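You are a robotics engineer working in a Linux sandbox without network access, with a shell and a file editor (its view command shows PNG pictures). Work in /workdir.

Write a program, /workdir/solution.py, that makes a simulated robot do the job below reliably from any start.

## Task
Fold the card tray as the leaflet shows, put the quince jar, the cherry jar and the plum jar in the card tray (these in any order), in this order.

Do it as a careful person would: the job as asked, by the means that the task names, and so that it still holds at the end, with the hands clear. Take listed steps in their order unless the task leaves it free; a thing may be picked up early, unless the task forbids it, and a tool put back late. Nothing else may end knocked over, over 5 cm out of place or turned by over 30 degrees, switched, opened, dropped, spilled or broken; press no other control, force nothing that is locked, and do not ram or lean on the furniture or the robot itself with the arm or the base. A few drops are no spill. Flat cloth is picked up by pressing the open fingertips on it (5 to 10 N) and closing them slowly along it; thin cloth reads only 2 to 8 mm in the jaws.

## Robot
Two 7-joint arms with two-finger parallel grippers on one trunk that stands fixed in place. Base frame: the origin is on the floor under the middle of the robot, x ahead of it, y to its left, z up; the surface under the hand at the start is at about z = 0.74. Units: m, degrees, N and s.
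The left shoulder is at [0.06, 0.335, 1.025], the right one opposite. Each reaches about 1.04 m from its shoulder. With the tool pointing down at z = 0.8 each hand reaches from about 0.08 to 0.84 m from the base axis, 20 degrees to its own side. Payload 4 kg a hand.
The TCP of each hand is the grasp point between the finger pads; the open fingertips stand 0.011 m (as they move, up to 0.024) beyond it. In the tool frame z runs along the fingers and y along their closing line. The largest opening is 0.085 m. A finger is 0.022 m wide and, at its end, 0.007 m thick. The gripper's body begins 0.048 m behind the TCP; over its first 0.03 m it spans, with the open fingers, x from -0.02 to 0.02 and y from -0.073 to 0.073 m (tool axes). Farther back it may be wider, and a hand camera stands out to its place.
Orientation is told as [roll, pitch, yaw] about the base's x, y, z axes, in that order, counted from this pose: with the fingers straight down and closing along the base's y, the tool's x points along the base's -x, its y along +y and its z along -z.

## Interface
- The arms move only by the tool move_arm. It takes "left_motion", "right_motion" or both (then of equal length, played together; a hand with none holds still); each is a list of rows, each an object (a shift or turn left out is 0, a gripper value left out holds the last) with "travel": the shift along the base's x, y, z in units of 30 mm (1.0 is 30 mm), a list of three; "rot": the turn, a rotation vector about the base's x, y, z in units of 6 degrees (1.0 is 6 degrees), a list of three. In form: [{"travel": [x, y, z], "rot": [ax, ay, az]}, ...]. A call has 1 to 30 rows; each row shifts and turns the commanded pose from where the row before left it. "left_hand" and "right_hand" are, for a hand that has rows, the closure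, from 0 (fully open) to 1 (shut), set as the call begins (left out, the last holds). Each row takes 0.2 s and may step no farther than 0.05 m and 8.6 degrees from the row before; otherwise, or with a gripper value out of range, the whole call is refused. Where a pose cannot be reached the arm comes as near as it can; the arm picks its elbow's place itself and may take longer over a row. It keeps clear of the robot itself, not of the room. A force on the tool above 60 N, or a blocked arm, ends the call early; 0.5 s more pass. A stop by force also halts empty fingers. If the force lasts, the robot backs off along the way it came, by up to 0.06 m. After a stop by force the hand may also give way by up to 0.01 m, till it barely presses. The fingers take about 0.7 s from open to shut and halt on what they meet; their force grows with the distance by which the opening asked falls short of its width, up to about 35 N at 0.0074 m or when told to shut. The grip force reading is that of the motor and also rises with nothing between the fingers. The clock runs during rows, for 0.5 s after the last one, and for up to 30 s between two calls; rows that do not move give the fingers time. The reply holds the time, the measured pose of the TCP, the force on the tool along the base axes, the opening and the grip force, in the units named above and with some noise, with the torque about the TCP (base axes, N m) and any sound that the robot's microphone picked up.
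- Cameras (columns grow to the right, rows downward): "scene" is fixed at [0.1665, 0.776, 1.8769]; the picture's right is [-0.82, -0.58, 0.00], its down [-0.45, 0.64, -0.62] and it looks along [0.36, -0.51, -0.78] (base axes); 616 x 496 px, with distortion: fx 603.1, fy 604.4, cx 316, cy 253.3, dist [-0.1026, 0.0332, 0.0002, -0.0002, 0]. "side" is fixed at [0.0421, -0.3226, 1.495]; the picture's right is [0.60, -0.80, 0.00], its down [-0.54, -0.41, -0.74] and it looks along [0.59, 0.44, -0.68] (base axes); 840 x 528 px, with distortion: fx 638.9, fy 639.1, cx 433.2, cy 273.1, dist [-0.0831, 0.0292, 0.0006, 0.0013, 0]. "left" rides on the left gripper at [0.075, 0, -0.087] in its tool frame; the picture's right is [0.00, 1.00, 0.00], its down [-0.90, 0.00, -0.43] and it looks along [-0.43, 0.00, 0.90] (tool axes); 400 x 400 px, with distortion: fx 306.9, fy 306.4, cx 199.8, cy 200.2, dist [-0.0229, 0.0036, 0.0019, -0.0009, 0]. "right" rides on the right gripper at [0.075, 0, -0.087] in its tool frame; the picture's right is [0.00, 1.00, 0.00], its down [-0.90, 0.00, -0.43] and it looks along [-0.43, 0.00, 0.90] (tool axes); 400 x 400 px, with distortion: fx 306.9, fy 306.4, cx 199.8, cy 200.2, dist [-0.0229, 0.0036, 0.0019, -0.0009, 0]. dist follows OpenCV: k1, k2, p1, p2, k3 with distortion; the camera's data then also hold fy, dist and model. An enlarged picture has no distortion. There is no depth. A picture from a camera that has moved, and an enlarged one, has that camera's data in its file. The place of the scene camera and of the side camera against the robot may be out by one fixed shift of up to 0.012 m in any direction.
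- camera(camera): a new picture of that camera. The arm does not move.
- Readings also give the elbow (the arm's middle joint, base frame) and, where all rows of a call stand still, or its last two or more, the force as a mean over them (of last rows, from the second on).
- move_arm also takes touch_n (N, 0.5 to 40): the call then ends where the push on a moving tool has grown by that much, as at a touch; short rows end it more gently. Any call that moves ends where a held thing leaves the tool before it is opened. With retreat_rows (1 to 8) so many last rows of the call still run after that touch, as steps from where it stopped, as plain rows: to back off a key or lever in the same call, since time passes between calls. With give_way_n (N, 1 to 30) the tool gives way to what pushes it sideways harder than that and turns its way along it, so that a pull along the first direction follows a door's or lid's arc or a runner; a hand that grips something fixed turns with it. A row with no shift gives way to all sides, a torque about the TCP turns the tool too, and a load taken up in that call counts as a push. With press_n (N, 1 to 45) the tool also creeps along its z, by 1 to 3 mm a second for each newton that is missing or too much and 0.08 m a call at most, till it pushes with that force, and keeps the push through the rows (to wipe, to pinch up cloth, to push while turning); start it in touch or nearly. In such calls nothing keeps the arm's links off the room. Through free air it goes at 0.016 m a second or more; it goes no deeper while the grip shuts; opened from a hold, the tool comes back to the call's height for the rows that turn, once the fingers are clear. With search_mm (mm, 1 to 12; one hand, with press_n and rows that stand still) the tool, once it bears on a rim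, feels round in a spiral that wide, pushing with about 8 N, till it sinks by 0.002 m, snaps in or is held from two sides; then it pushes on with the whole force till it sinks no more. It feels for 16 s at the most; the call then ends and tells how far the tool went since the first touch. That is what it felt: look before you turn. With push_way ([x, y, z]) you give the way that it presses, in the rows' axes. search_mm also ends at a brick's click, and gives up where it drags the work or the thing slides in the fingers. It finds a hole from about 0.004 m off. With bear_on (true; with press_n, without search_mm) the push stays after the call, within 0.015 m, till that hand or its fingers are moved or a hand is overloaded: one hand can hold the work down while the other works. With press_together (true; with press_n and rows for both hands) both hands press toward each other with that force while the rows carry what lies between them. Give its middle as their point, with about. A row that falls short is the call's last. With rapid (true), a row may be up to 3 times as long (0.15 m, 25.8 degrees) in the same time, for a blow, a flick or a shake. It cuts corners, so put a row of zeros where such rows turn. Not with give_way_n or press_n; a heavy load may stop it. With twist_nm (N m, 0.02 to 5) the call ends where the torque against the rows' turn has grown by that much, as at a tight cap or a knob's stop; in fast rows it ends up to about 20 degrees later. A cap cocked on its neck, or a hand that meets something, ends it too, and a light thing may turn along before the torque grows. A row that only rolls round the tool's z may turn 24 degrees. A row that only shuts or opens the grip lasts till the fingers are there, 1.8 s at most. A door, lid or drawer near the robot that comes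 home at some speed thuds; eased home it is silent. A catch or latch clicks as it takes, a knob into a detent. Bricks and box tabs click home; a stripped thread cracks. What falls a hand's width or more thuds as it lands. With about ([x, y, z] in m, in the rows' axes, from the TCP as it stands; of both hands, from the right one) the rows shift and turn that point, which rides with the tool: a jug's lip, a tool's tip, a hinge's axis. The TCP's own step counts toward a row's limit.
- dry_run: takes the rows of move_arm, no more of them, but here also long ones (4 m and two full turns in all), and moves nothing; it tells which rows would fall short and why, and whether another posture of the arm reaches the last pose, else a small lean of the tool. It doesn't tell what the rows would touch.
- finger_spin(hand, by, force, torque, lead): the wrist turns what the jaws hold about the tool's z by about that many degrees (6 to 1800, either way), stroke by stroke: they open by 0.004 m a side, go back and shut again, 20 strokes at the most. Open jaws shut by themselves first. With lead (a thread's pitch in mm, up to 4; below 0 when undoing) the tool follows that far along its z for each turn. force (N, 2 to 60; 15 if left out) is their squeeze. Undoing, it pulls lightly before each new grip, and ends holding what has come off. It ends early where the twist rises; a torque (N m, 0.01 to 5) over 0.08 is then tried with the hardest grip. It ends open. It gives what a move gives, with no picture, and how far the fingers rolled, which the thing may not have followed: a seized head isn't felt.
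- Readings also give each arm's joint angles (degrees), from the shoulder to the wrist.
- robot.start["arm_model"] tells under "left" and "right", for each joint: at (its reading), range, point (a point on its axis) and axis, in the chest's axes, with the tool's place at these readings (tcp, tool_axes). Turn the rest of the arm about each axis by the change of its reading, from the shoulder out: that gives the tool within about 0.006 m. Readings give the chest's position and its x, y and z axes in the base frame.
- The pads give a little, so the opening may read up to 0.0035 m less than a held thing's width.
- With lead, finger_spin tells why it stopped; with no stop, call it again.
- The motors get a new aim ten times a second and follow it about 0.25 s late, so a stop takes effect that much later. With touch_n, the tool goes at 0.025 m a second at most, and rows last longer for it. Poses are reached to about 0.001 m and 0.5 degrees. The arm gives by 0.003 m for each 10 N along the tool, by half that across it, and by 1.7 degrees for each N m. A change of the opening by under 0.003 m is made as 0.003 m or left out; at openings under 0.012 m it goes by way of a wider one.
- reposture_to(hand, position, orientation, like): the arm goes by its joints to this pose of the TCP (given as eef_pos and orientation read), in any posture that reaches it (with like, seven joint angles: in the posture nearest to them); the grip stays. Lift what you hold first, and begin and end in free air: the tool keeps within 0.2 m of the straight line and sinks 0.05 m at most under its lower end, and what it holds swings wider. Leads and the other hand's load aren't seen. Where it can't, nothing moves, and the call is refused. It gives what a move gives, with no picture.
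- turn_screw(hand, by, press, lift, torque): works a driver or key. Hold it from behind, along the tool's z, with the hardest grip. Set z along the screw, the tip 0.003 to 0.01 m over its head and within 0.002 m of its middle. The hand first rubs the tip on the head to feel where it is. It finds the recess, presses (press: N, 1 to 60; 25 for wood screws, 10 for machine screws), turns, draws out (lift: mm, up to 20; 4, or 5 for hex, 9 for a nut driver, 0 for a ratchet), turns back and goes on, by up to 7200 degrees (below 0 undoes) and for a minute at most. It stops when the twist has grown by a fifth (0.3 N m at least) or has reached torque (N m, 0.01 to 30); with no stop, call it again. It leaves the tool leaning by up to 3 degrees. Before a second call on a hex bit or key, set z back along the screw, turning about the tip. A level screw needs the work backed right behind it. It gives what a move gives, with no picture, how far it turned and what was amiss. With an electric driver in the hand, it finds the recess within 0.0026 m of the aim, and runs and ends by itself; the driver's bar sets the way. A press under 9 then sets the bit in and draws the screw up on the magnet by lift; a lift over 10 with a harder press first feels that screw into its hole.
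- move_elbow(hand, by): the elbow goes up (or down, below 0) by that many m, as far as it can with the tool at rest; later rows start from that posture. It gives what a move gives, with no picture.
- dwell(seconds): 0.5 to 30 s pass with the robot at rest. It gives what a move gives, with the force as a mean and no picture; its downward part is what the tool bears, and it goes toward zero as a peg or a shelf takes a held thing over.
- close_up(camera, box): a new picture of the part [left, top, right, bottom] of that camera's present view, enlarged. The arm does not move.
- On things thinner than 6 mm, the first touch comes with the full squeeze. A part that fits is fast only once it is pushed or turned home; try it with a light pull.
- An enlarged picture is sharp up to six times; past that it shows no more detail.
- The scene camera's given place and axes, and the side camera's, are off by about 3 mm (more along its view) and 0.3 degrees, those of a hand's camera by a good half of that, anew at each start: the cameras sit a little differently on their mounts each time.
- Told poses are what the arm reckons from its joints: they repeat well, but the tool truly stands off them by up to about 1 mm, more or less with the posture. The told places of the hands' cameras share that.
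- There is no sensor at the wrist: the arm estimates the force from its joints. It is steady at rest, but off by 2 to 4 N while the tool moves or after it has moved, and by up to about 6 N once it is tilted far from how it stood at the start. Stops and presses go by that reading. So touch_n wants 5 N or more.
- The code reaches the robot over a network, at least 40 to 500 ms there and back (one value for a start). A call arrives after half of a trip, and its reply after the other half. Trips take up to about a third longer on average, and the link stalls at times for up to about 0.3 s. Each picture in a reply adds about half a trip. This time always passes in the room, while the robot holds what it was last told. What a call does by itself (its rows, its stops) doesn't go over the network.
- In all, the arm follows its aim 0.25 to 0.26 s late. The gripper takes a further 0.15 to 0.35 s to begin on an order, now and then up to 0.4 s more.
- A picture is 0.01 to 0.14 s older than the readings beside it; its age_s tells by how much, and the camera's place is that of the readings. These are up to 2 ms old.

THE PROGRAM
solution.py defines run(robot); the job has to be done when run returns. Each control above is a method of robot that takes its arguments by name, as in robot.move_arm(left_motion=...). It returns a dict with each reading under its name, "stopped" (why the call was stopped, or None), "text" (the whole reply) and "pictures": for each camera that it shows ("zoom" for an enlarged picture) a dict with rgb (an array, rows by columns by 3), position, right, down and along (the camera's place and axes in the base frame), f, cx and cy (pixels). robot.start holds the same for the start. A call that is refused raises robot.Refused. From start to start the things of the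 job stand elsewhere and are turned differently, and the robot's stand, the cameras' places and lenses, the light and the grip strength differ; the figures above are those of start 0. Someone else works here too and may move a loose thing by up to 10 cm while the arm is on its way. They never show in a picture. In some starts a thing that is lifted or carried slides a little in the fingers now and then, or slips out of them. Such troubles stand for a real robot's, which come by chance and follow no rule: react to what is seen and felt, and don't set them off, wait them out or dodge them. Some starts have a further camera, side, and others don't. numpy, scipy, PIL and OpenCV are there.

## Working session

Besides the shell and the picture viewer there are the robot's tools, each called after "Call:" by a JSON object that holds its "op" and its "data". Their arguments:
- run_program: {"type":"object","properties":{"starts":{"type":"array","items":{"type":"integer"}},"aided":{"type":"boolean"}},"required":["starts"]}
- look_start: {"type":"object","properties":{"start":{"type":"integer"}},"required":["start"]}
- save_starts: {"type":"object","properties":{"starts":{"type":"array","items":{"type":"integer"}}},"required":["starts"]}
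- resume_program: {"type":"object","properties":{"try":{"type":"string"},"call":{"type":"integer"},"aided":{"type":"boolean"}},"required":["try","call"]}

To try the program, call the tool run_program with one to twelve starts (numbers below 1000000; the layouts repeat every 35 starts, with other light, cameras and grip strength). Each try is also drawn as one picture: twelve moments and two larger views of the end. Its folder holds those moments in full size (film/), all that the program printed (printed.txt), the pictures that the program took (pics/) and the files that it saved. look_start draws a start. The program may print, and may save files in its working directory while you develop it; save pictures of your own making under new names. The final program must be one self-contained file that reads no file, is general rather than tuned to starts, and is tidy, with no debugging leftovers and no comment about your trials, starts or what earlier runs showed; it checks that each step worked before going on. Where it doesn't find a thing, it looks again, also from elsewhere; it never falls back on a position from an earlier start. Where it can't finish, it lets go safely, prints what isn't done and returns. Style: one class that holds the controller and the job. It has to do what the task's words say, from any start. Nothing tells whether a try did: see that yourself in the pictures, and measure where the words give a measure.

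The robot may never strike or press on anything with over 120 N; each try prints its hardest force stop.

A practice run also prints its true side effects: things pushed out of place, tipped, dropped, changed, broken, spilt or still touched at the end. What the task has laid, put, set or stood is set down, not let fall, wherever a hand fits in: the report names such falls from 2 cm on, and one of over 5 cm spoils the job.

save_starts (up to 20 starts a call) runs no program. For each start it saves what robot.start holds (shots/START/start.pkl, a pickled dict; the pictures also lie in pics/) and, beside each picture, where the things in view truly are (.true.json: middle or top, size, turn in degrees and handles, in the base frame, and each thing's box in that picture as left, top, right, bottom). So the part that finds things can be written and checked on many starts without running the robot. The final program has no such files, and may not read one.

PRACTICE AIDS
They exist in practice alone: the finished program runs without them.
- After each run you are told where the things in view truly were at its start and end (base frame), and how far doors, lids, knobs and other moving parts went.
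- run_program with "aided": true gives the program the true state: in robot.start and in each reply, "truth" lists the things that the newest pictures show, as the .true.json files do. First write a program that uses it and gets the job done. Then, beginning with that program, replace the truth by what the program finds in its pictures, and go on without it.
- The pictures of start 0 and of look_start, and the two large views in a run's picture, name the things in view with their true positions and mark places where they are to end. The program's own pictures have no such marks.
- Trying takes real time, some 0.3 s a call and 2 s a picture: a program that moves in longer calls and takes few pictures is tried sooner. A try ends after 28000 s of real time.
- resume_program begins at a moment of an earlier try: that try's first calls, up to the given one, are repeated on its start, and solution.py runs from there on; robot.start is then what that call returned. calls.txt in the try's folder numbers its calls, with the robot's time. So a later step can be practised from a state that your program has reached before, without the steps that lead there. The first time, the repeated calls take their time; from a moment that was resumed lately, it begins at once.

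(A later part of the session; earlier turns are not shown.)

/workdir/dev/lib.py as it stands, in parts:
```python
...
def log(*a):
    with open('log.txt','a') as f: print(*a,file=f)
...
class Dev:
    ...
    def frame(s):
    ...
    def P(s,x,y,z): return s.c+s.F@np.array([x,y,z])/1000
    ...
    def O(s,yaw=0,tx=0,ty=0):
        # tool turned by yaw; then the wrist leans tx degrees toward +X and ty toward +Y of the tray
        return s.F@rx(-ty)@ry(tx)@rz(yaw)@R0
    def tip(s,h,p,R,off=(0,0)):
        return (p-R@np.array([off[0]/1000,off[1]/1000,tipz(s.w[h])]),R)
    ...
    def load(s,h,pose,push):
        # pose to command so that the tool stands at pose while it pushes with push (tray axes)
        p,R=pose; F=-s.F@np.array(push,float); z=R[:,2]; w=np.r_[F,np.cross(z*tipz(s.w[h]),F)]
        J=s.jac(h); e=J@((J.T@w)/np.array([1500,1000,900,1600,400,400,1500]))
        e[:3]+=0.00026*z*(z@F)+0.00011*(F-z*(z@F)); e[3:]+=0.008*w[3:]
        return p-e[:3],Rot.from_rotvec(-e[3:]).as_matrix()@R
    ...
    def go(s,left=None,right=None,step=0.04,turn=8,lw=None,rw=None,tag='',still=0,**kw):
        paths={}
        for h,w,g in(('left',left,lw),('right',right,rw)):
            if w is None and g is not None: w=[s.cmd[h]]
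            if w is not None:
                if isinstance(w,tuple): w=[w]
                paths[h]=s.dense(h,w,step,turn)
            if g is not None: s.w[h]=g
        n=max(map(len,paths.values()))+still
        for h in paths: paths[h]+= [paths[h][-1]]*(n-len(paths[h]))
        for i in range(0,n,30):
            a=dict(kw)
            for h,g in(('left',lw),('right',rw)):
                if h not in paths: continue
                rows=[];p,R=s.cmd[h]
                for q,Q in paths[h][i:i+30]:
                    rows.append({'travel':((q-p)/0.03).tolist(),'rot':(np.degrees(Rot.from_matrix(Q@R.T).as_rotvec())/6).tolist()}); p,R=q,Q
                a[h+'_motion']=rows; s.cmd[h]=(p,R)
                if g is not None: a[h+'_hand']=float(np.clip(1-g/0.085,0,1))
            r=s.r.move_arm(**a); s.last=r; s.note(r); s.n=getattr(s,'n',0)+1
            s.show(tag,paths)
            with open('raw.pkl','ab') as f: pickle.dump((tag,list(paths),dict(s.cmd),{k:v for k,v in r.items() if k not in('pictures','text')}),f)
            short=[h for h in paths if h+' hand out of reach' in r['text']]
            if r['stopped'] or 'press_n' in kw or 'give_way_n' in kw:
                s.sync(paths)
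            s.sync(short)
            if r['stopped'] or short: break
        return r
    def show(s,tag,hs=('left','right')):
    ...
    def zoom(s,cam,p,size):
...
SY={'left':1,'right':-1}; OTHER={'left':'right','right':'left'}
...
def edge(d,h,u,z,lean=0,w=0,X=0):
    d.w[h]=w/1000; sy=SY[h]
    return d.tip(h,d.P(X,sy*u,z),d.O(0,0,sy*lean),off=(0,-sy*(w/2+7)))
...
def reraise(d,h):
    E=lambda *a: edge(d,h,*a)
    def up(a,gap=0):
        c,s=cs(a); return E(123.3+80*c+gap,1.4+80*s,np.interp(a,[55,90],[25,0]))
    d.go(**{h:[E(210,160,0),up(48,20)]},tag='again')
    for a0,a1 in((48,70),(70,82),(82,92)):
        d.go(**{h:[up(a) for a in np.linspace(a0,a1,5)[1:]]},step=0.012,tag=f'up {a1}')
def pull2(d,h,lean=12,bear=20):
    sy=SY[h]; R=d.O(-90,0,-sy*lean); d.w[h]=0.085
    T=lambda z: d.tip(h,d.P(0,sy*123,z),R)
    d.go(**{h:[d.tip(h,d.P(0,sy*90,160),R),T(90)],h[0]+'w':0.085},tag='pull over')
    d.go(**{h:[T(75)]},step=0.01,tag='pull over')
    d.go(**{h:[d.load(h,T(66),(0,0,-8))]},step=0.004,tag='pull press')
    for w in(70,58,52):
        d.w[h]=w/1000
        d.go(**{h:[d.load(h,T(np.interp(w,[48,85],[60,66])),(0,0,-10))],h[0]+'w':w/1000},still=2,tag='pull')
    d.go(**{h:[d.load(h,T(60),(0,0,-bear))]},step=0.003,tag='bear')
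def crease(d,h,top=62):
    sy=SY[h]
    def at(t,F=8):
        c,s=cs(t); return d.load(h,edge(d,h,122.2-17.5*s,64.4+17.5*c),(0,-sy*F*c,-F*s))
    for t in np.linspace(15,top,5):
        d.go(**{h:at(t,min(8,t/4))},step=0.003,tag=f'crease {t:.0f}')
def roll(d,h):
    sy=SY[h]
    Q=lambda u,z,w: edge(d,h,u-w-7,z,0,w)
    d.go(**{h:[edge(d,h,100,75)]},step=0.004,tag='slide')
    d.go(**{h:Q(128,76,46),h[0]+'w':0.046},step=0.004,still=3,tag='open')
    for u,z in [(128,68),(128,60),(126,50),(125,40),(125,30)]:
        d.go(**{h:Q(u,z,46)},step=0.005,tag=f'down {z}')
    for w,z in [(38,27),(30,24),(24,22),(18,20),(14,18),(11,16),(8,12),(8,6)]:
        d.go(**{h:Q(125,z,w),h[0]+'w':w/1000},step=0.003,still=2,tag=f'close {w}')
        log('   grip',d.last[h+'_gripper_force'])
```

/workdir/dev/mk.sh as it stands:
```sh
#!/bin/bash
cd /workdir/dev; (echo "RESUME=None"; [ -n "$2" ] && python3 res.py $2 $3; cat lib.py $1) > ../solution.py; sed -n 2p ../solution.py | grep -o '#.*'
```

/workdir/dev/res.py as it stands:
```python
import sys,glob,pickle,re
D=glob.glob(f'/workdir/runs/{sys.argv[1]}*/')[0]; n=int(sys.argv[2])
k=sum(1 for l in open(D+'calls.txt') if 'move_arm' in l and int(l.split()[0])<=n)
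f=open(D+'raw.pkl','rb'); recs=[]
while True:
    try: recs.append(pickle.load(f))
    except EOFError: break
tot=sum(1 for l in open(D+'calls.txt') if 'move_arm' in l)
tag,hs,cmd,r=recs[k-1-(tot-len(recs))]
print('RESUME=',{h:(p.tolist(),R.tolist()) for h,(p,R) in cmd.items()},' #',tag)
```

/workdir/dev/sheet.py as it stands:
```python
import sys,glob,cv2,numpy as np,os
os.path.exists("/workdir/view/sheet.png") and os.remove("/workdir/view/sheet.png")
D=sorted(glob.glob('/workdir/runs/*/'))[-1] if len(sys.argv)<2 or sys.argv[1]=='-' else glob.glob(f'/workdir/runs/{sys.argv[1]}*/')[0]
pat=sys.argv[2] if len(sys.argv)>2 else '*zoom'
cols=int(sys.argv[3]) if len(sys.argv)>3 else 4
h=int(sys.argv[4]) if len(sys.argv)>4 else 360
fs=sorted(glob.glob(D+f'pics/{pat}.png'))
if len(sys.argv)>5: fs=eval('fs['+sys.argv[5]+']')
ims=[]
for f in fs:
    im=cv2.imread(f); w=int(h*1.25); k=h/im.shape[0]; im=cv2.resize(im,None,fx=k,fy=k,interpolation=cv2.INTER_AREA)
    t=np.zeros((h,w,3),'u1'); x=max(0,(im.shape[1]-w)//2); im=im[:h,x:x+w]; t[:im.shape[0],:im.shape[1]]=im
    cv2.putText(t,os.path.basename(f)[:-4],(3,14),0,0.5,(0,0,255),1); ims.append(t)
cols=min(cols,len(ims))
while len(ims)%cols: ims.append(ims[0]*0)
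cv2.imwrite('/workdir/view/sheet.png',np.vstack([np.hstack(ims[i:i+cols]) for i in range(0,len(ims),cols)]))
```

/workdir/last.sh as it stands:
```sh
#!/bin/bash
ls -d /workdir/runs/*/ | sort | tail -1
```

```bash
cd /workdir && sed -E 's/ +/ /g; s/\[ /[/g; s/ e\[[^]]*\],[0-9.]+//g; s/ w0.0//; s/ [LR]BE=[0-9.?]+//g' $(./last.sh)/log.txt | cut -c1-300; python3 dev/sheet.py - '*zoom' 4 340
```

```text
[0.497 0.08 0.74 ] -9.0
[1] again L tip[1.2 273.4 41. ] F[0.8 2.1 3.3] FW=74.2 BW=74.9 LFE=73.5 RFE=74.5 LIW=24.8 |[0 0 1] a0 t0 
[2] again L tip[0.8 262.8 6.8] F[0.5 1.4 5. ] FW=74.2 BW=74.9 LFE=73.5 RFE=74.5 LIW=24.8 |[0 0 1] a0 t0 
[3] under L tip[1.2 239.7 7.5] F[0.4 3.6 3.6] FW=74.2 BW=74.9 LFE=73.5 RFE=74.5 LOW=2.3 LWT=2.3 LIW=28.6 |[0 0 1] a0 t0 
[4] up 45 L tip[1. 203.2 71.9] F[-0.8 4.3 1.4] FW=74.2 BW=74.9 LFE=73.5 RFE=74.5 LOW=25.7 LWT=8.8 LIW=43.5 |[0 0 1] a0 t0 
[5] up 65 L tip[1.1 173.9 92.9] F[-0.2 3. 1.3] FW=74.2 BW=74.9 LFE=73.5 RFE=74.5 LOW=43.8 LWT=9.3 LIW=44.9 |[0 0 1] a0 t0 
[6] up 85 L tip[1.1 139.1 103. ] F[0.4 2.4 1.7] FW=71.5 BW=72.2 LFE=79.0 RFE=74.5 LOW=63.1 LWT=9.4 LIW=44.7 |[0 0 1] a0 t0 
[7] up 100 L tip[1.4 111.4 100.8] F[0.1 2.1 2.6] FW=71.4 BW=72.1 LFE=84.8 RFE=74.5 LOW=77.3 LWT=10.0 LIW=47.4 |[0 0 1] a0 t0 
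[8] up 116 L tip[1.5 85.1 92.4] F[0.5 4. 1.2] FW=71.4 BW=72.1 LFE=95.5 RFE=74.5 LOW=92.0 LWT=11.2 LIW=48.4 |[0 0 1] a0 t0 
[9] back L tip[1.4 206.1 88.4] F[0. 1.2 2. ] FW=71.4 BW=72.1 LFE=73.5 RFE=74.5 LOW=48.6 LWT=1.4 LIW=26.1 |[0 0 1] a0 t0 
[10] clear L tip[1.5 217.1 160.6] F[0.6 1.1 1.7] FW=71.4 BW=72.1 LFE=73.5 RFE=74.5 LOW=48.6 LWT=1.4 LIW=26.1 |[0 0 1] a0 t0 
[11] R tip[-0.5 -35. 6.3] F[0.6 1. -0.1] FW=71.4 BW=72.1 LFE=73.5 RFE=74.5 LOW=48.4 LWT=1.4 LIW=26.1 |[0 0 1] a0 t0 
[12] R tip[-0.5 -259.1 128.7] F[1.1 -0.6 0.2] FW=71.4? BW=72.1 LFE=73.5 RFE=74.5 LOW=48.4 LWT=1.4 LIW=26.1 |[0 0 1] a0 t0 
[13] L tip[2. 34.5 160.2] F[-0.3 1. -0.4] FW=71.4 BW=72.1 LFE=73.5 RFE=74.5 LOW=48.4? LWT=1.4 LIW=26.1 |[0 0 1] a0 t0 
[14] hold over L tip[1.1 34.1 13.8] F[-0.3 1.3 0. ] FW=71.4 BW=72.1 LFE=73.5 RFE=74.5 LOW=48.4 LWT=1.4 LIW=26.1 |[0 0 1] a0 t0 
[15] hold L tip[1.3 34.4 1.6] F[-0.4 1.4 27.9] FW=71.4 BW=72.1 LFE=73.5 RFE=74.5 LOW=48.4 LWT=1.4 LIW=26.1 |[0 0 1] a0 t0 
[16] flap over R tip[34.1 -272.2 9.6] F[0.3 -0.4 0.5] FW=71.4 BW=72.1 LFE=73.5 RFE=74.5? LOW=48.4 LWT=1.4 LIW=26.1 |[0 0 1] a0 t0 
[17] table R tip[33.9 -268.7 -0.2] F[-0.1 -0.3 5.4] FW=71.4 BW=72.1 LFE=73.5 RFE=74.5? LOW=48.4 LWT=1.4 LIW=26.1 |[0 0 1] a0 t0 
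[18] preload R tip[33.7 -262.2 -0.4] F[0.7 -11.3 4.3] FW=71.4 BW=72.1 LFE=73.5 RFE=74.5? LOW=48.4 LWT=1.4 LIW=26.1 |[0 0 1] a0 t0 
[19] curl R tip[33.5 -228. 56.9] F[0.2 -7.6 8.2] FW=71.4 BW=72.1 LFE=73.5 RFE=74.5 LOW=48.4 LWT=1.4 LIW=26.1? RWT=7.7 RIW=54.5 |[0 0 1] a0 t0 
[20] off R tip[34. -270.4 43.1] F[1.3 -0.4 0. ] FW=71.4 BW=72.1 LFE=73.5 RFE=74.5? LOW=48.4 LWT=1.4 LIW=26.1 RIW=26.3 |[0 0 1] a0 t0 
[21] again R tip[0.1 -273.4 40.1] F[0.9 0.2 0.3] FW=71.4 BW=72.1 LFE=73.5 RFE=74.5? LOW=48.4 LWT=1.4 LIW=26.1 RIW=26.3 |[0 0 1] a0 t0 
[22] again R tip[-0.5 -263.5 5.6] F[1.6 -0.9 0.6] FW=71.4 BW=72.1 LFE=73.5 RFE=74.5 LOW=48.4 LWT=1.4 LIW=26.1 RIW=26.3 |[0 0 1] a0 t0 
[23] under R tip[-0.1 -240. 5.8] F[0.6 -2.2 0.3] FW=71.4 BW=72.1 LFE=73.5 RFE=74.5 LOW=48.4 LWT=1.4 LIW=26.1? ROW=1.8 RWT=1.8 RIW=28.9 |[0 0 1] a0 t0 
[24] up 45 R tip[-0.2 -203.3 71.1] F[1. -1.4 -1. ] FW=71.4 BW=72.1 LFE=73.5 RFE=74.5 LOW=48.4 LWT=1.4 LIW=26.1? ROW=24.9 RWT=8.6 RIW=44.9 |[0 0 1] a0 t0 
[25] up 65 R tip[-1.2 -173.5 91.4] F[1.5 -1.8 0.8] FW=71.4 BW=72.1 LFE=73.5 RFE=74.5 LOW=48.4 LWT=1.4 LIW=26.1? ROW=42.3 RWT=9.5 RIW=48.1 |[0 0 1] a0 t0 
[26] up 85 R tip[-1.6 -138.2 101.7] F[-0.6 -2.2 1.2] FW=71.2 BW=71.6 LFE=73.5 RFE=78.3 LOW=48.4 LWT=1.4 LIW=26.1? ROW=61.8 RWT=10.1 RIW=48.0 |[0 0 1] a0 t0 
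[27] up 100 R tip[-1.3 -112.2 100.2] F[1.7 -2.1 2.3] FW=71.2 BW=71.5 LFE=73.5 RFE=84.4 LOW=48.4 LWT=1.4 LIW=26.1? ROW=76.3 RWT=10.0 RIW=49.6 |[0 0 1] a0 t0 
[28] up 116 R tip[-1.5 -86.1 91.5] F[1.6 -3. 1.1] FW=71.2 BW=71.5 LFE=73.5 RFE=93.1 LOW=48.4 LWT=1.4 LIW=26.1? ROW=91.3 RWT=11.1 RIW=50.9 |[0 0 1] a0 t0 
[29] back R tip[-0.7 -206.4 88.2] F[1.6 0.6 -0.9] FW=71.2 BW=71.5 LFE=73.5 RFE=74.5 LOW=48.4 LWT=1.4 LIW=26.1? ROW=48.3 RWT=1.4 RIW=27.2 |[0 0 1] a0 t0 
[30] clear R tip[-0.6 -216.5 160.1] F[0.9 0.3 0.9] FW=71.2 BW=71.5 LFE=73.5 RFE=74.5 LOW=48.4 LWT=1.4 LIW=26.1 ROW=48.3? RWT=1.4 RIW=27.2 |[0 0 1] a0 t0 
[31] unload L tip[1.2 34.1 2.7] F[-0.5 1. 0.8] FW=71.2 BW=71.5 LFE=73.5 RFE=74.5 LOW=48.4 LWT=1.4 LIW=26.1 ROW=48.3? RWT=1.4 RIW=27.1 |[0 0 1] a0 t0 
[32] hold off L tip[1.5 34.2 160.3] F[0.2 0.3 0.9] FW=71.2 BW=71.5 LFE=73.5 RFE=74.5 LOW=48.4? LWT=1.4 LIW=26.1 ROW=48.2 RWT=1.4 RIW=27.1 |[0 0 1] a0 t0 
[33] pull over L tip[-0.5 74.5 163. ] F[0.2 1.3 0.7] w85.2 FW=71.2? BW=71.5 LFE=73.5 RFE=74.5 LOW=48.4 LWT=1.4 LIW=26.1 ROW=48.2 RWT=1.4 RIW=27.1 |[0 0 1] a0 t0 left hand out of reach, approached as far as the arm can: row 10 (row 10: joint 6, 7 at its end (1 is at the shoulder); short by 0.006 m an
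[34] pull over L tip[-1.6 75.6 160.6] F[0.6 1.3 1.4] w85.2 FW=71.2 BW=71.5? LFE=73.5 RFE=74.5 LOW=48.4 LWT=1.4 LIW=26.1 ROW=48.2 RWT=1.4 RIW=27.1 |[0 0 1] a0 t0 left hand out of reach, approached as far as the arm can: row 1 (row 1: joint 6, 7 at its end (1 is at the shoulder); short by 0.007 m and 
[35] pull press L tip[-2.6 76.9 156.5] F[0.8 1.4 2.1] w85.2 FW=71.2 BW=71.5 LFE=73.5 RFE=74.5 LOW=48.4 LWT=1.4 LIW=26.1 ROW=48.2 RWT=1.4 RIW=27.1 |[0 0 1] a0 t0 left hand out of reach, approached as far as the arm can: row 2 (row 2: joint 6, 7 at its end (1 is at the shoulder); short by 0.004 m and 
[36] pull L tip[-3.9 78.3 148.8] F[1.5 0.7 1.4] w70.3 FW=71.2 BW=71.5 LFE=73.5 RFE=74.5 LOW=48.4 LWT=1.4 LIW=26.1 ROW=48.2 RWT=1.4 RIW=27.1 |[0 0 1] a0 t0 left hand out of reach, approached as far as the arm can: row 1 (row 1: joint 6, 7 at its end (1 is at the shoulder); short by 0.032 m and 7.0 de
[37] pull L tip[-5.5 79.4 143.3] F[0.5 0.5 0.7] w58.3 FW=71.2 BW=71.5 LFE=73.5 RFE=74.5 LOW=48.4 LWT=1.4 LIW=26.1 ROW=48.2 RWT=1.4 RIW=27.1 |[0 0 1] a0 t0 left hand out of reach, approached as far as the arm can: row 1 (row 1: joint 6, 7 at its end (1 is at the shoulder); short by 0.03 m and 7.0 deg
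[38] pull L tip[-6.4 81.2 139.9] F[0.5 0.5 0.8] w52.4 FW=71.2 BW=71.5 LFE=73.5 RFE=74.5 LOW=48.4 LWT=1.4 LIW=26.1 ROW=48.2 RWT=1.4 RIW=27.1 |[0 0 1] a0 t0 left hand out of reach, approached as far as the arm can: row 1 (row 1: joint 6, 7 at its end (1 is at the shoulder); short by 0.03 m and 7.0 deg
[39] bear L tip[-7.3 81.9 136.8] F[0.3 0.1 0.4] w52.4 FW=71.2 BW=71.5 LFE=73.5 RFE=74.5 LOW=48.4 LWT=1.4 LIW=26.1 ROW=48.2 RWT=1.4 RIW=27.1 |[0 0 1] a0 t0 left hand out of reach, approached as far as the arm can: row 2 (row 2: joint 6, 7 at its end (1 is at the shoulder); short by 0.003 m and 1.0 de
[42] again R tip[-1. -203.4 57.2] F[1.9 -0.5 2.1] FW=71.2 BW=71.5? LFE=73.5 RFE=74.5 LOW=48.4 LWT=1.4 LIW=26.1 ROW=48.2 RWT=1.4 RIW=27.1 |[0 0 1] a0 t0 
[43] up 70 R tip[-0.7 -158. 74.7] F[1. -0.7 0.8] FW=71.2 BW=71.5? LFE=73.3 RFE=74.4 LOW=47.3 LWT=1.3 LIW=25.9 ROW=53.4 RWT=2.2 RIW=29.4 |[0 20 1] a0 t0 
[44] up 82 R tip[-1.8 -141.6 79.9] F[0.7 -0.9 0.2] FW=71.1 BW=71.3 LFE=73.2 RFE=74.6 LOW=47.3? LWT=1.2 LIW=25.9 ROW=54.3 RWT=2.1 RIW=28.8 |[-1 39 1] a0 t0 
[45] up 92 R tip[-1.3 -127.3 80.8] F[0.9 -1.2 0.7] FW=71.1 BW=71.2 LFE=73.1 RFE=74.9 LOW=46.0 LWT=1.2? LIW=25.8 ROW=54.9 RWT=2.4 RIW=30.4 |[-2 54 1] a0 t0 
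[46] crease 15 R tip[-0.9 -122. 80.8] F[0.9 -1.9 -0.6] FW=71.1 BW=71.2 LFE=73.1 RFE=74.6 LOW=46.0 LWT=1.2? LIW=25.8 ROW=54.3 RWT=2.4 RIW=30.8 |[-1 60 1] a0 t0 
[47] crease 27 R tip[-1.2 -117.6 78.9] F[1.5 -1.9 1.1] FW=71.1 BW=71.2 LFE=73.1 RFE=74.5 LOW=45.9 LWT=1.2? LIW=25.8 ROW=52.1 RWT=3.6 RIW=35.1 |[-2 62 1] a0 t0 
[48] crease 38 R tip[-2. -114.6 76.2] F[2.4 -1.6 1.3] FW=71.1 BW=71.2 LFE=73.1 RFE=74.4 LOW=45.7 LWT=1.2? LIW=25.8 ROW=48.2 RWT=4.4 RIW=36.8 |[-2 71 1] a0 t0 
[49] crease 50 R tip[-2.2 -112.7 72.3] F[1.9 -2.5 2.2] FW=71.1 BW=71.2 LFE=73.0 RFE=74.3 LOW=45.6 LWT=1.2? LIW=25.7 ROW=44.1 RWT=4.6 RIW=37.4 |[-2 80 1] a0 t0 
[50] crease 62 R tip[-1.9 -112.2 68.6] F[2.3 -1.2 1.5] FW=71.1 BW=71.2 LFE=73.0 RFE=74.3 LOW=45.3 LWT=1.2? LIW=25.7 ROW=41.8 RWT=3.0 RIW=32.1 |[-2 92 1] a0 t0 
[52] slide R tip[-1. -106.3 74.3] F[1.4 -1.4 -0.5] FW=71.1 BW=71.2 LFE=73.0 RFE=74.3 LOW=45.3 LWT=1.2? LIW=25.7 ROW=46.9 RWT=2.2 RIW=29.2 |[-2 92 1] a0 t0 
[53] open R tip[-0.8 -104.8 76.1] F[0.9 -1.4 0. ] w46.0 FW=71.1 BW=71.2 LFE=72.9 RFE=74.2 LOW=45.0 LWT=1.2? LIW=25.7 ROW=47.1 RWT=5.6 RIW=39.2 |[-3 103 1] a0 t0 
[54] down 68 R tip[-0.4 -104.7 67.6] F[0.5 -1.1 1.2] w46.0 FW=71.1 BW=71.2 LFE=72.8 RFE=74.1 LOW=44.8 LWT=1.2? LIW=25.6 ROW=42.5 RWT=1.2 RIW=27.4 |[-2 129 1] a0 t0 
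[55] down 60 R tip[-1.4 -105. 59.5] F[0.9 -0.4 1.8] w46.0 FW=71.1 BW=71.2 LFE=72.8 RFE=74.1 LOW=44.7 LWT=1.2? LIW=25.6 ROW=37.0 RWT=1.1 RIW=27.2 |[-3 140 1] a0 t0 
[56] down 50 R tip[-0.9 -102.5 49.7] F[1.5 -1. 1.8] w46.0 FW=71.1 BW=71.2 LFE=72.8 RFE=74.1 LOW=44.7 LWT=1.1 LIW=25.6? ROW=31.3 RWT=1.0 RIW=26.8 |[-3 154 1] a0 t0 
[57] down 40 R tip[-0.6 -102.1 39.3] F[1. -0.6 2. ] w46.0 FW=71.1 BW=71.2 LFE=72.8 RFE=74.1 LOW=44.7 LWT=1.1 LIW=25.6? ROW=26.9 RIW=24.7 |[-3 168 1] a0 t0 
[58] down 30 R tip[-0.1 -101.9 29.6] F[0.3 -1.1 0.8] w46.0 FW=71.1 BW=71.2 LFE=72.8 RFE=74.1 LOW=44.6 LWT=1.1 LIW=25.6? ROW=23.0 RIW=23.1 |[-3 177 1] a0 t0 
[59] close 38 R tip[-0.5 -105.7 26.8] F[0.5 0.2 0.4] w37.9 FW=71.1 BW=71.2 LFE=72.8 RFE=74.1 LOW=44.6 LWT=1.1 LIW=25.6? ROW=36.3 RIW=23.0 |[-3 177 1] a0 t0 
 grip 0.0
[60] close 30 R tip[-0.7 -110.2 23.6] F[0.2 0.4 0.2] w30.0 FW=71.1 BW=71.2 LFE=72.8 RFE=74.1 LOW=44.6 LWT=1.1 LIW=25.6? ROW=36.3 RIW=23.0 |[-3 177 1] a0 t0 
 grip 0.0
[61] close 24 R tip[-0.5 -112.8 21.6] F[0.1 0.6 0.3] w24.0 FW=71.1 BW=71.2 LFE=72.8 RFE=74.1 LOW=44.6 LWT=1.1 LIW=25.6? ROW=36.3 RIW=23.0 |[-3 177 1] a0 t0 
 grip 0.0
[62] close 18 R tip[-0.7 -116.4 19.3] F[1.9 0.7 0.8] w18.0 FW=71.1 BW=71.2 LFE=72.8 RFE=74.1 LOW=44.6 LWT=1.1 LIW=25.6? ROW=36.3 RIW=23.0 |[-3 177 1] a0 t0 
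 grip 0.1
[63] close 14 R tip[-0.6 -118.3 17.3] F[1.3 0.5 1. ] w13.9 FW=71.1 BW=71.2 LFE=72.8 RFE=74.1 LOW=44.6 LWT=1.1 LIW=25.6? ROW=36.3 RIW=23.0 |[-3 177 1] a0 t0 
 grip 0.0
[64] close 11 R tip[-0.6 -119.5 15.7] F[0.7 0.4 0.6] w11.2 FW=71.1 BW=71.2 LFE=72.8 RFE=74.1 LOW=44.6 LWT=1.1 LIW=25.6? ROW=36.3 RIW=23.0 |[-3 177 1] a0 t0 
 grip 0.0
[65] close 8 R tip[-0.4 -120.7 11. ] F[0.9 -0.4 0.7] w8.4 FW=71.1 BW=71.2 LFE=72.8 RFE=74.1 LOW=44.6 LWT=1.1 LIW=25.6? ROW=36.3 RIW=23.0 |[-3 177 1] a0 t0 
 grip 0.1
[66] close 8 R tip[-0.5 -121. 5.2] F[-0.1 -0.7 0.3] w8.4 FW=71.1 BW=71.2 LFE=72.8 RFE=74.1 LOW=44.6 LWT=1.1 LIW=25.6? ROW=36.3 RIW=23.0 |[-3 177 1] a0 t0 
 grip 0.1
[68] open R tip[-0.4 -124.4 7.9] F[0.2 0. 0. ] w36.4 FW=71.1 BW=71.2 LFE=72.8 RFE=74.1 LOW=44.6 LWT=1.1 LIW=25.6? ROW=36.3 RIW=23.0 |[-3 177 1] a0 t0 
[69] up R tip[-0.4 -125.3 100.4] F[1.5 -0.4 -0.8] w36.4 FW=71.1 BW=71.2 LFE=72.8 RFE=74.1 LOW=44.6 LWT=1.1 LIW=25.6? ROW=36.3 RIW=23.0 |[-3 177 1] a0 t0 
```

View /workdir/view/sheet.png

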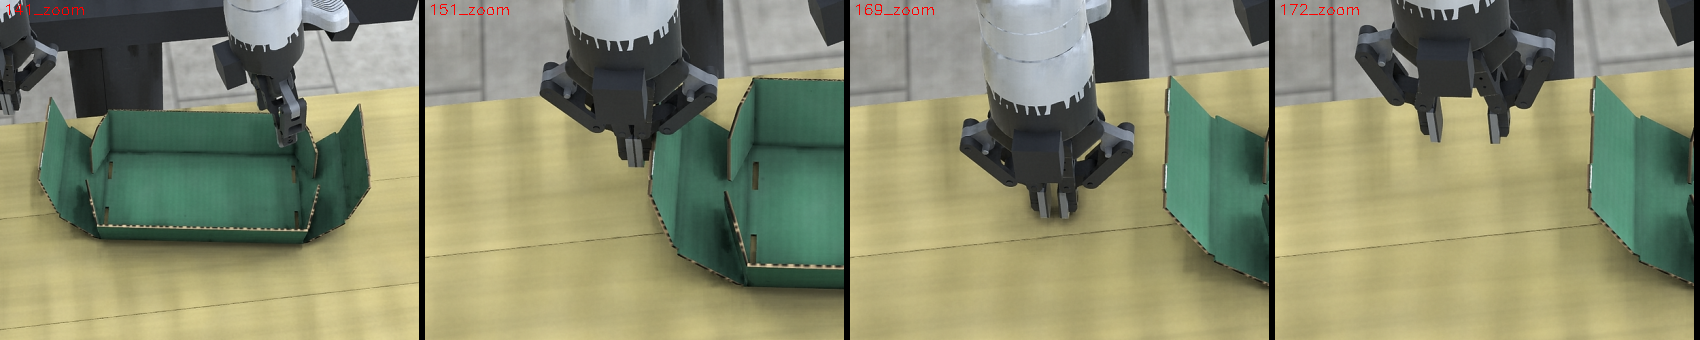

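```bash
cd /workdir && python3 - <<'EOF'
s=open('dev/lib.py').read()
s=s.replace("sy=SY[h]; R=d.O(-90,0,-sy*lean)","sy=SY[h]; R=d.O(90*sy,0,-sy*lean)")
s=s.replace("            if r['stopped'] or short: break\n","            if short: raise SystemError('short')\n            if r['stopped']: break\n")
open('dev/lib.py','w').write(s)
EOF
cat > lg.sh <<'EOF'
#!/bin/bash
# lg.sh range dropregex [run]
D=${3:+$(ls -d /workdir/runs/$3*/)}; D=${D:-$(/workdir/last.sh)}
sed -E "s/ +/ /g; s/\[ /[/g; s/ e\[[^]]*\],[0-9.]+//g; s/ w0.0//; s/ [LR]BE=[0-9.?]+//g; s/ a-?0 t0//; s/ (${2:-XX})=[-0-9.?]+//g" ${D}log.txt | cut -c1-220 | sed -n "${1:-1,\$}p"
EOF
sed -i "s/        log('   grip',d.last\[h+'_gripper_force'\])//" dev/lib.py
sed -i "s/w{r\[h+'_grip_width'\]\*1000:.1f} \"/w{r[h+'_grip_width']*1000:.1f} \"+(f\"g{r[h+'_gripper_force']:.0f} \" if r[h+'_gripper_force']>3 and r[h+'_grip_width']>0.003 else '')/" dev/lib.py
cat > dev/e25.py <<'EOF'
def run(robot):
    d=Dev(robot); d.frame(); log(d.c,d.a); d.w['left']=0; d.w['right']=0
    pull2(d,'left')
    h='right'
    d.zoom('scene',d.P(0,0,60),0.4)
    reraise(d,h)
    crease(d,h)
    d.zoom('scene',d.P(0,-120,60),0.25)
    roll(d,h)
    d.zoom('scene',d.P(0,-120,60),0.25)
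    d.go(right=edge(d,h,100,8,0,36),rw=0.036,still=3,tag='open')
    d.go(right=edge(d,h,100,100,0,36),step=0.02,tag='up')
    d.zoom('scene',d.P(0,-120,60),0.25)
EOF
dev/mk.sh e25.py 036 101; sed -n 1,3p runs/036*/calls.txt; grep -c . runs/036*/calls.txt
```

```text
# hold off
1 2.6 s move_arm
2 4.9 s move_arm
3 8.1 s move_arm
139
```

Call:
{"op": "resume_program", "data": {"try": "036_start20", "call": 101, "aided": true}}

```text
start 20: the program ran to its end; ended at 305 s after 38 calls; force stops 0; side effects: none; picture: runs/037_start20/film.png
truly, at the start (base frame, m): card tray middle [0.498, 0.08, 0.741], turned -98.0 degrees; quince jar middle [0.54, 0.473, 0.776], turned -148.0 degrees; card tray inside top [0.502, 0.08, 0.743], turned -98.0 degrees; cherry jar middle [0.515, -0.421, 0.776], turned -160.0 degrees; plum jar middle [0.5, -0.311, 0.776], turned -101.0 degrees; card tray front wall middle [0.401, 0.095, 0.741], turned to 0.0 degrees (shut 90.0, open 0.0); card tray left front ear middle [0.424, 0.243, 0.741], turned to 0.0 degrees (shut 90.0, open 0.0); card tray left outer wall middle [0.52, 0.234, 0.741], turned to 0.0 degrees (shut 90.0, open 0.0); card tray right inner wall middle [0.465, -0.141, 0.741], turned to 0.0 degrees (shut 90.0, open 0.0); card tray left wall top middle [0.525, 0.268, 0.741], turned to 0.0 degrees (shut 90.0, open 0.0); card tray right wall top middle [0.47, -0.108, 0.741], turned to 0.0 degrees (shut 90.0, open 0.0); card tray back wall middle [0.595, 0.066, 0.741], turned to 0.0 degrees (shut 90.0, open 0.0); card tray left inner wall middle [0.53, 0.302, 0.741], turned to 0.0 degrees (shut 90.0, open 0.0); card tray left back ear middle [0.615, 0.215, 0.741], turned to 0.0 degrees (shut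 90.0, open 0.0); card tray right outer wall middle [0.475, -0.073, 0.741], turned to 0.0 degrees (shut 90.0, open 0.0); card tray right front ear middle [0.38, -0.054, 0.741], turned to 0.0 degrees (shut 90.0, open 0.0)
truly, at the end (base frame, m): card tray middle [0.521, 0.252, 0.741], turned -98.0 degrees; quince jar middle [0.54, 0.473, 0.776], turned -148.0 degrees; card tray inside top [0.524, 0.252, 0.743], turned -98.0 degrees; cherry jar middle [0.515, -0.421, 0.776], turned -160.0 degrees; plum jar middle [0.5, -0.311, 0.776], turned -101.0 degrees; card tray right back ear middle [0.549, 0.118, 0.779], turned to 73.1 degrees (shut 90.0, open 0.0); card tray right front ear middle [0.455, 0.132, 0.779], turned to 74.1 degrees (shut 90.0, open 0.0); card tray back wall middle [0.595, 0.241, 0.772], turned to 73.8 degrees (shut 90.0, open 0.0); card tray front wall middle [0.446, 0.263, 0.772], turned to 73.8 degrees (shut 90.0, open 0.0); card tray right outer wall middle [0.499, 0.105, 0.76], turned to 36.3 degrees (shut 90.0, open 0.0); card tray right inner wall middle [0.493, 0.059, 0.81], turned to 24.4 degrees (shut 90.0, open 0.0); card tray right wall top middle [0.495, 0.077, 0.781], turned to 0.0 degrees (shut 90.0, open 0.0); card tray left back ear middle [0.587, 0.374, 0.778], turned to 69.7 degrees (shut 90.0, open 0.0); card tray left front ear middle [0.492, 0.387, 0.778], turned to 70.6 degrees (shut 90.0, open 0.0); card tray left outer wall middle [0.542, 0.4, 0.76], turned to 36.0 degrees (shut 90.0, open 0.0); card tray left wall top middle [0.546, 0.427, 0.781], turned to 0.9 degrees (shut 90.0, open 0.0)
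truly, parts that move: card tray front wall turns from 90 (shut) to 0 (open) degrees: 0 at the start, 0 to 78.6 on the way, 73.8 at the end; card tray left front ear turns from 90 (shut) to 0 (open) degrees: 0 at the start, 0 to 95.5 on the way, 70.6 at the end; card tray left outer wall turns from 90 (shut) to 0 (open) degrees: 0 at the start, 0 to 92 on the way, 36 at the end; card tray right inner wall turns from 90 (shut) to 0 (open) degrees: 0 at the start, 0 to 54.5 on the way, 24.4 at the end; card tray left wall top turns from 90 (shut) to 0 (open) degrees: 0 at the start, -0.3 to 11.2 on the way, 0.9 at the end; card tray right wall top turns from 90 (shut) to 0 (open) degrees: 0 at the start, 0 to 11.1 on the way, 0 at the end; card tray back wall turns from 90 (shut) to 0 (open) degrees: 0 at the start, 0 to 90 on the way, 73.8 at the end; card tray left inner wall turns from 90 (shut) to 0 (open) degrees: 0 at the start, 0 to 48.4 on the way, 25.5 at the end
```

```bash
cd /workdir && ./lg.sh '' 'LWT|LIW'; python3 dev/sheet.py - '*zoom' 4 340
```

```text
[0.497 0.08 0.74 ] -9.0
[1] pull over L tip[2.2 121.8 90.4] F[1.5 1.5 0.3] w85.2 FW=71.2 BW=71.5 LFE=73.5 RFE=74.5 LOW=48.4 ROW=48.2 RWT=1.4 RIW=27.1 |[0 0 1] 
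[2] pull over L tip[1.6 122.1 74.6] F[1.3 1.5 0.7] w85.2 FW=71.2 BW=71.5 LFE=73.5 RFE=74.5 LOW=48.4 ROW=48.2 RWT=1.4 RIW=27.1 |[0 0 1] 
[3] pull press L tip[1.8 122.4 64.5] F[1.2 1. 4.7] w85.6 FW=71.0 BW=72.7 LFE=73.2 RFE=74.5 LOW=48.4 ROW=48.2 RWT=1.4 RIW=27.1 |[0 0 1] 
[4] pull L tip[1.9 122.7 61.4] F[0.3 0.6 5.2] w68.8 FW=78.6 BW=80.8 LFE=72.0 RFE=74.7 LOW=34.1 ROW=42.8 RWT=1.4 RIW=27.1 |[0 0 2] 
[5] pull L tip[1.4 121.9 59.4] F[0.5 0.5 3.8] w59.2 FW=76.3 BW=84.3 LFE=71.9 RFE=74.6 LOW=25.5 ROW=42.2 RWT=1.4 RIW=27.0 |[0 0 1] 
[6] pull L tip[1.2 121.9 58.1] F[0.2 -0.2 4.7] w52.8 FW=76.3 BW=85.4 LFE=71.9 RFE=74.5 LOW=21.6 ROW=42.2 RWT=1.3 RIW=27.0 |[0 0 2] 
[7] bear L tip[0.5 122.7 53.8] F[0.1 0.3 5.7] w53.6 FW=76.3 BW=90.0 LFE=71.6 RFE=74.5 LOW=6.8 ROW=42.2 RWT=1.3 RIW=27.0 |[0 0 2] 
[10] again R tip[0.1 -203.7 57. ] F[0.4 -0.6 1.1] FW=76.3? BW=77.1 LFE=70.7 RFE=74.5 LOW=22.5 ROW=42.2 RWT=1.3 RIW=27.0 |[0 0 1] 
[11] up 70 R tip[-1.1 -157.6 74.3] F[0.7 -0.9 -0.6] FW=76.3? BW=74.9 LFE=70.7 RFE=75.2 LOW=23.9 ROW=50.3 RWT=1.7 RIW=27.7 |[0 27 1] 
[12] up 82 R tip[-0.9 -141.4 79.5] F[0.5 -1. 0.4] FW=74.2 BW=74.2 LFE=70.7 RFE=76.1 LOW=24.5 ROW=53.3 RWT=1.7 RIW=27.8 |[-1 42 2] 
[13] up 92 R tip[-1.4 -128. 80.3] F[0.6 -1.6 0.4] FW=73.8 BW=73.8 LFE=70.7 RFE=76.3 LOW=24.9 ROW=54.3 RWT=1.9 RIW=28.7 |[-1 57 1] 
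[14] crease 15 R tip[-1.6 -121.9 80.4] F[1.9 -1.2 -0.6] FW=73.8 BW=73.8 LFE=70.7 RFE=76.2 LOW=24.9 ROW=54.1 RWT=1.9 RIW=28.6 |[-1 63 1] 
[15] crease 27 R tip[-1.2 -117.6 78.8] F[1.9 -2.2 1.5] FW=73.8 BW=73.8 LFE=70.7 RFE=75.3 LOW=25.0 ROW=52.1 RWT=2.8 RIW=32.6 |[-1 66 1] 
[16] crease 38 R tip[-1.7 -114.8 75.5] F[2.5 -2.5 1.9] FW=73.8 BW=73.8 LFE=70.7 RFE=74.5 LOW=25.0 ROW=47.7 RWT=3.5 RIW=34.5 |[-1 75 1] 
[17] crease 50 R tip[-2.6 -113.2 72.1] F[1.6 -2.8 3.3] FW=73.8 BW=73.8 LFE=70.7 RFE=74.4 LOW=25.1 ROW=43.6 RWT=4.6 RIW=37.5 |[-1 80 1] 
[18] crease 62 R tip[-1.9 -112.1 68.5] F[1.6 -1.2 1.9] FW=73.8 BW=73.8 LFE=70.6 RFE=74.3 LOW=25.1 ROW=41.9 RWT=2.7 RIW=31.5 |[-2 93 1] 
[20] slide R tip[-0.2 -107. 74.3] F[0.5 -0.3 -0.3] FW=73.8 BW=73.8 LFE=70.6 RFE=74.3 LOW=25.1 ROW=46.2 RWT=2.1 RIW=29.0 |[-2 93 1] 
[21] open R tip[-0.7 -105.6 75. ] F[1. -0.7 0.7] w46.0 FW=73.8 BW=73.8 LFE=70.6 RFE=74.2 LOW=25.2 ROW=46.3 RWT=4.0 RIW=34.7 |[-2 110 1] a1 t0 
[22] down 68 R tip[-1.4 -105.7 66.8] F[0.9 0.1 1.5] w46.0 FW=73.8 BW=73.8 LFE=70.6 RFE=74.2 LOW=25.2 ROW=40.3 RWT=2.3 RIW=30.5 |[-3 128 1] a1 t0 
[23] down 60 R tip[-0.9 -105.6 59.3] F[1.8 -0.4 1. ] w46.0 FW=73.8 BW=73.8 LFE=70.6 RFE=74.2 LOW=25.2 ROW=36.2 RWT=1.2 RIW=27.3 |[-4 140 1] a1 t0 
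[24] down 50 R tip[-0.7 -102.8 49.4] F[0.8 0. 1.8] w46.0 FW=73.8 BW=73.8 LFE=70.6 RFE=74.1 LOW=26.9 ROW=30.9 RWT=0.8 RIW=26.4 |[-3 154 2] a1 t0 
[25] down 40 R tip[-0.8 -102.3 39.1] F[0.6 -0.6 0.2] w46.0 FW=73.8 BW=73.8 LFE=70.6 RFE=74.1 LOW=32.6 ROW=26.5 RIW=25.6 |[-4 166 1] a1 t0 
[26] down 30 R tip[-0.3 -102.6 29.8] F[1. -0.1 0.9] w46.0 FW=73.8 BW=73.8 LFE=70.6 RFE=74.1 LOW=34.1 ROW=23.0 RIW=25.0 |[-3 175 4] a1 t1 
[27] close 38 R tip[-0.5 -106.5 26.1] F[1.2 0.6 0.3] w37.9 FW=73.8 BW=73.8 LFE=70.6 RFE=74.1 LOW=36.0 ROW=36.3 RIW=24.4 |[-3 174 1] a1 t0 
[28] close 30 R tip[-0.8 -110.1 23.5] F[1. 1.1 0.3] w30.0 FW=73.8 BW=73.8 LFE=70.6 RFE=74.1 LOW=36.0 ROW=36.3 RIW=24.4 |[-3 174 1] a1 t0 
[29] close 24 R tip[-0.7 -112.8 21.4] F[0.9 1.3 0.5] w24.0 FW=73.8 BW=73.8 LFE=70.6 RFE=74.1 LOW=36.0 ROW=36.3 RIW=24.4 |[-3 174 1] a1 t0 
[30] close 18 R tip[-0.9 -116.2 19.4] F[1.8 0.6 1.3] w18.0 FW=73.8 BW=73.8 LFE=70.6 RFE=74.1 LOW=36.0 ROW=36.3 RIW=24.4 |[-3 174 1] a1 t0 
[31] close 14 R tip[-0.6 -118.3 17.3] F[0.8 -0.4 1.2] w13.9 FW=73.8 BW=73.8 LFE=70.6 RFE=74.1 LOW=36.0 ROW=36.3 RIW=24.4 |[-3 174 1] a1 t0 
[32] close 11 R tip[-0.7 -119.2 15.2] F[1. -0.4 0.9] w11.2 FW=73.8 BW=73.8 LFE=70.6 RFE=74.1 LOW=36.0 ROW=36.3 RIW=24.4 |[-3 174 1] a1 t0 
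[33] close 8 R tip[-0.1 -121.1 10.9] F[1.3 -0.8 1.5] w7.2 FW=73.8 BW=73.8 LFE=70.6 RFE=74.1 LOW=36.0 ROW=36.3 RIW=24.4 |[-3 174 1] a1 t0 
[34] close 8 R tip[-0.2 -121. 5.3] F[0.7 -0.8 1. ] w7.2 FW=73.8 BW=73.8 LFE=70.6 RFE=74.1 LOW=36.0 ROW=36.3 RIW=24.4 |[-3 174 1] a1 t0 
[36] open R tip[-0.9 -125.2 6.9] F[1.4 1. 0. ] w36.4 FW=73.8 BW=73.8 LFE=70.6 RFE=74.1 LOW=36.0 ROW=36.3 RIW=24.4 |[-3 174 1] a1 t0 
[37] up R tip[-0.5 -125.3 99.8] F[0.8 -1.1 -1. ] w36.4 FW=73.8 BW=73.8 LFE=70.6 RFE=74.1 LOW=36.0 ROW=36.3 RIW=24.4 |[-3 174 1] a1 t0 
```

View /workdir/view/sheet.png

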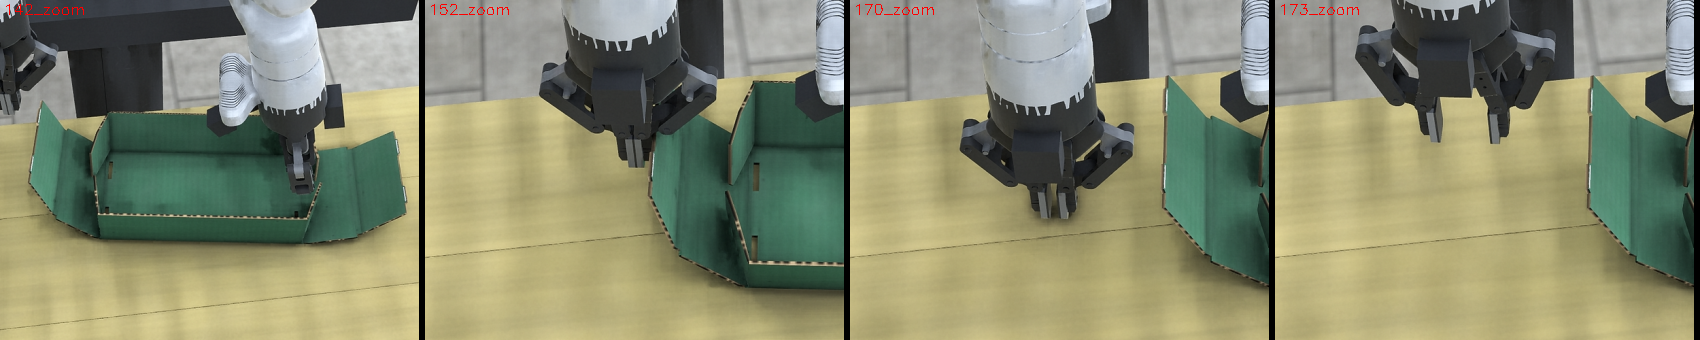

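```bash
cd /workdir && python3 - <<'EOF'
s=open('dev/lib.py').read()
i=s.index('def pull2')
j=s.index('def crease')
s=s[:i]+'''def pull2(d,h,bear=24):
    sy=SY[h]; R=d.O(90*sy); d.w[h]=0.085
    T=lambda u,z: d.tip(h,d.P(0,sy*u,z),R)
    d.go(**{h:[T(80,160),T(80,85)],h[0]+'w':0.085},tag='pull over')
    d.go(**{h:[T(131,80)]},step=0.015,tag='pull over')
    d.go(**{h:[d.load(h,T(131,67),(0,0,-8))]},step=0.004,tag='pull press')
    d.go(**{h:[d.load(h,T(121,67),(0,-sy*2,-10))]},step=0.004,tag='pull in')
    for w in(72,60,50):
        d.w[h]=w/1000
        d.go(**{h:[d.load(h,T(121,np.interp(w,[48,85],[59,67])),(0,0,-12))],h[0]+'w':w/1000},still=2,tag='pull')
    d.go(**{h:[d.load(h,T(121,59),(0,0,-bear))]},step=0.003,tag='bear')
    assert abs(d.last[h+'_contact_force'][2])>12
'''+s[j:]
open('dev/lib.py','w').write(s)
EOF
dev/mk.sh e25.py 036 101
```

```text
# hold off
```

Call:
{"op": "resume_program", "data": {"try": "036_start20", "call": 101, "aided": true}}

```text
start 20: the program crashed; ended at 280 s after 8 calls; force stops 0; side effects: harvest left front ear is still touched; harvest left back ear is still touched; picture: runs/038_start20/film.png
truly, at the start (base frame, m): card tray middle [0.498, 0.08, 0.741], turned -98.0 degrees; quince jar middle [0.54, 0.473, 0.776], turned -148.0 degrees; card tray inside top [0.502, 0.08, 0.743], turned -98.0 degrees; cherry jar middle [0.515, -0.421, 0.776], turned -160.0 degrees; plum jar middle [0.5, -0.311, 0.776], turned -101.0 degrees; card tray front wall middle [0.401, 0.095, 0.741], turned to 0.0 degrees (shut 90.0, open 0.0); card tray left front ear middle [0.424, 0.243, 0.741], turned to 0.0 degrees (shut 90.0, open 0.0); card tray left outer wall middle [0.52, 0.234, 0.741], turned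 to 0.0 degrees (shut 90.0, open 0.0); card tray right inner wall middle [0.465, -0.141, 0.741], turned to 0.0 degrees (shut 90.0, open 0.0); card tray left wall top middle [0.525, 0.268, 0.741], turned to 0.0 degrees (shut 90.0, open 0.0); card tray right wall top middle [0.47, -0.108, 0.741], turned to 0.0 degrees (shut 90.0, open 0.0); card tray back wall middle [0.595, 0.066, 0.741], turned to 0.0 degrees (shut 90.0, open 0.0); card tray left inner wall middle [0.53, 0.302, 0.741], turned to 0.0 degrees (shut 90.0, open 0.0); card tray left back ear middle [0.615, 0.215, 0.741], turned to 0.0 degrees (shut 90.0, open 0.0); card tray right outer wall middle [0.475, -0.073, 0.741], turned to 0.0 degrees (shut 90.0, open 0.0); card tray right front ear middle [0.38, -0.054, 0.741], turned to 0.0 degrees (shut 90.0, open 0.0)
truly, at the end (base frame, m): card tray middle [0.497, 0.08, 0.742], turned -99.0 degrees; quince jar middle [0.54, 0.473, 0.776], turned -148.0 degrees; card tray inside top [0.501, 0.079, 0.743], turned -99.0 degrees; cherry jar middle [0.515, -0.421, 0.776], turned -160.0 degrees; plum jar middle [0.5, -0.311, 0.776], turned -101.0 degrees; card tray left back ear middle [0.552, 0.195, 0.772], turned to 85.6 degrees (shut 90.0, open 0.0); card tray left outer wall middle [0.519, 0.226, 0.761], turned to 37.9 degrees (shut 90.0, open 0.0); card tray left wall top middle [0.523, 0.254, 0.782], turned to 1.3 degrees (shut 90.0, open 0.0); card tray left inner wall middle [0.526, 0.269, 0.813], turned to 25.9 degrees (shut 90.0, open 0.0); card tray right inner wall middle [0.468, -0.107, 0.814], turned to 27.0 degrees (shut 90.0, open 0.0); card tray back wall middle [0.563, 0.07, 0.773], turned to 89.7 degrees (shut 90.0, open 0.0); card tray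 front wall middle [0.431, 0.09, 0.773], turned to 90.7 degrees (shut 90.0, open 0.0); card tray right wall top middle [0.47, -0.093, 0.783], turned to 1.3 degrees (shut 90.0, open 0.0); card tray right outer wall middle [0.474, -0.066, 0.761], turned to 39.0 degrees (shut 90.0, open 0.0); card tray right back ear middle [0.515, -0.046, 0.772], turned to 85.8 degrees (shut 90.0, open 0.0); card tray right front ear middle [0.443, -0.035, 0.771], turned to 87.1 degrees (shut 90.0, open 0.0)
truly, parts that move: card tray front wall turns from 90 (shut) to 0 (open) degrees: 0 at the start, 0 to 90.7 on the way, 90.7 at the end; card tray left front ear turns from 90 (shut) to 0 (open) degrees: 0 at the start, 0 to 87 on the way, 87 at the end; card tray left outer wall turns from 90 (shut) to 0 (open) degrees: 0 at the start, 0 to 48.4 on the way, 37.9 at the end; card tray right inner wall turns from 90 (shut) to 0 (open) degrees: 0 at the start, 0 to 27.1 on the way, 27 at the end; card tray left wall top turns from 90 (shut) to 0 (open) degrees: 0 at the start, 0 to 1.4 on the way, 1.3 at the end; card tray right wall top turns from 90 (shut) to 0 (open) degrees: 0 at the start, 0 to 1.4 on the way, 1.3 at the end; card tray back wall turns from 90 (shut) to 0 (open) degrees: 0 at the start, 0 to 89.7 on the way, 89.7 at the end; card tray left inner wall turns from 90 (shut) to 0 (open) degrees: 0 at the start, 0 to 26.1 on the way, 25.9 at the end
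Traceback (most recent call last):
  File "solution.py", line 282, in run
    pull2(d,'left')
    ~~~~~^^^^^^^^^^
  File "solution.py", line 263, in pull2
    assert abs(d.last[h+'_contact_force'][2])>12
           ^^^^^^^^^^^^^^^^^^^^^^^^^^^^^^^^^^^^^
AssertionError
```

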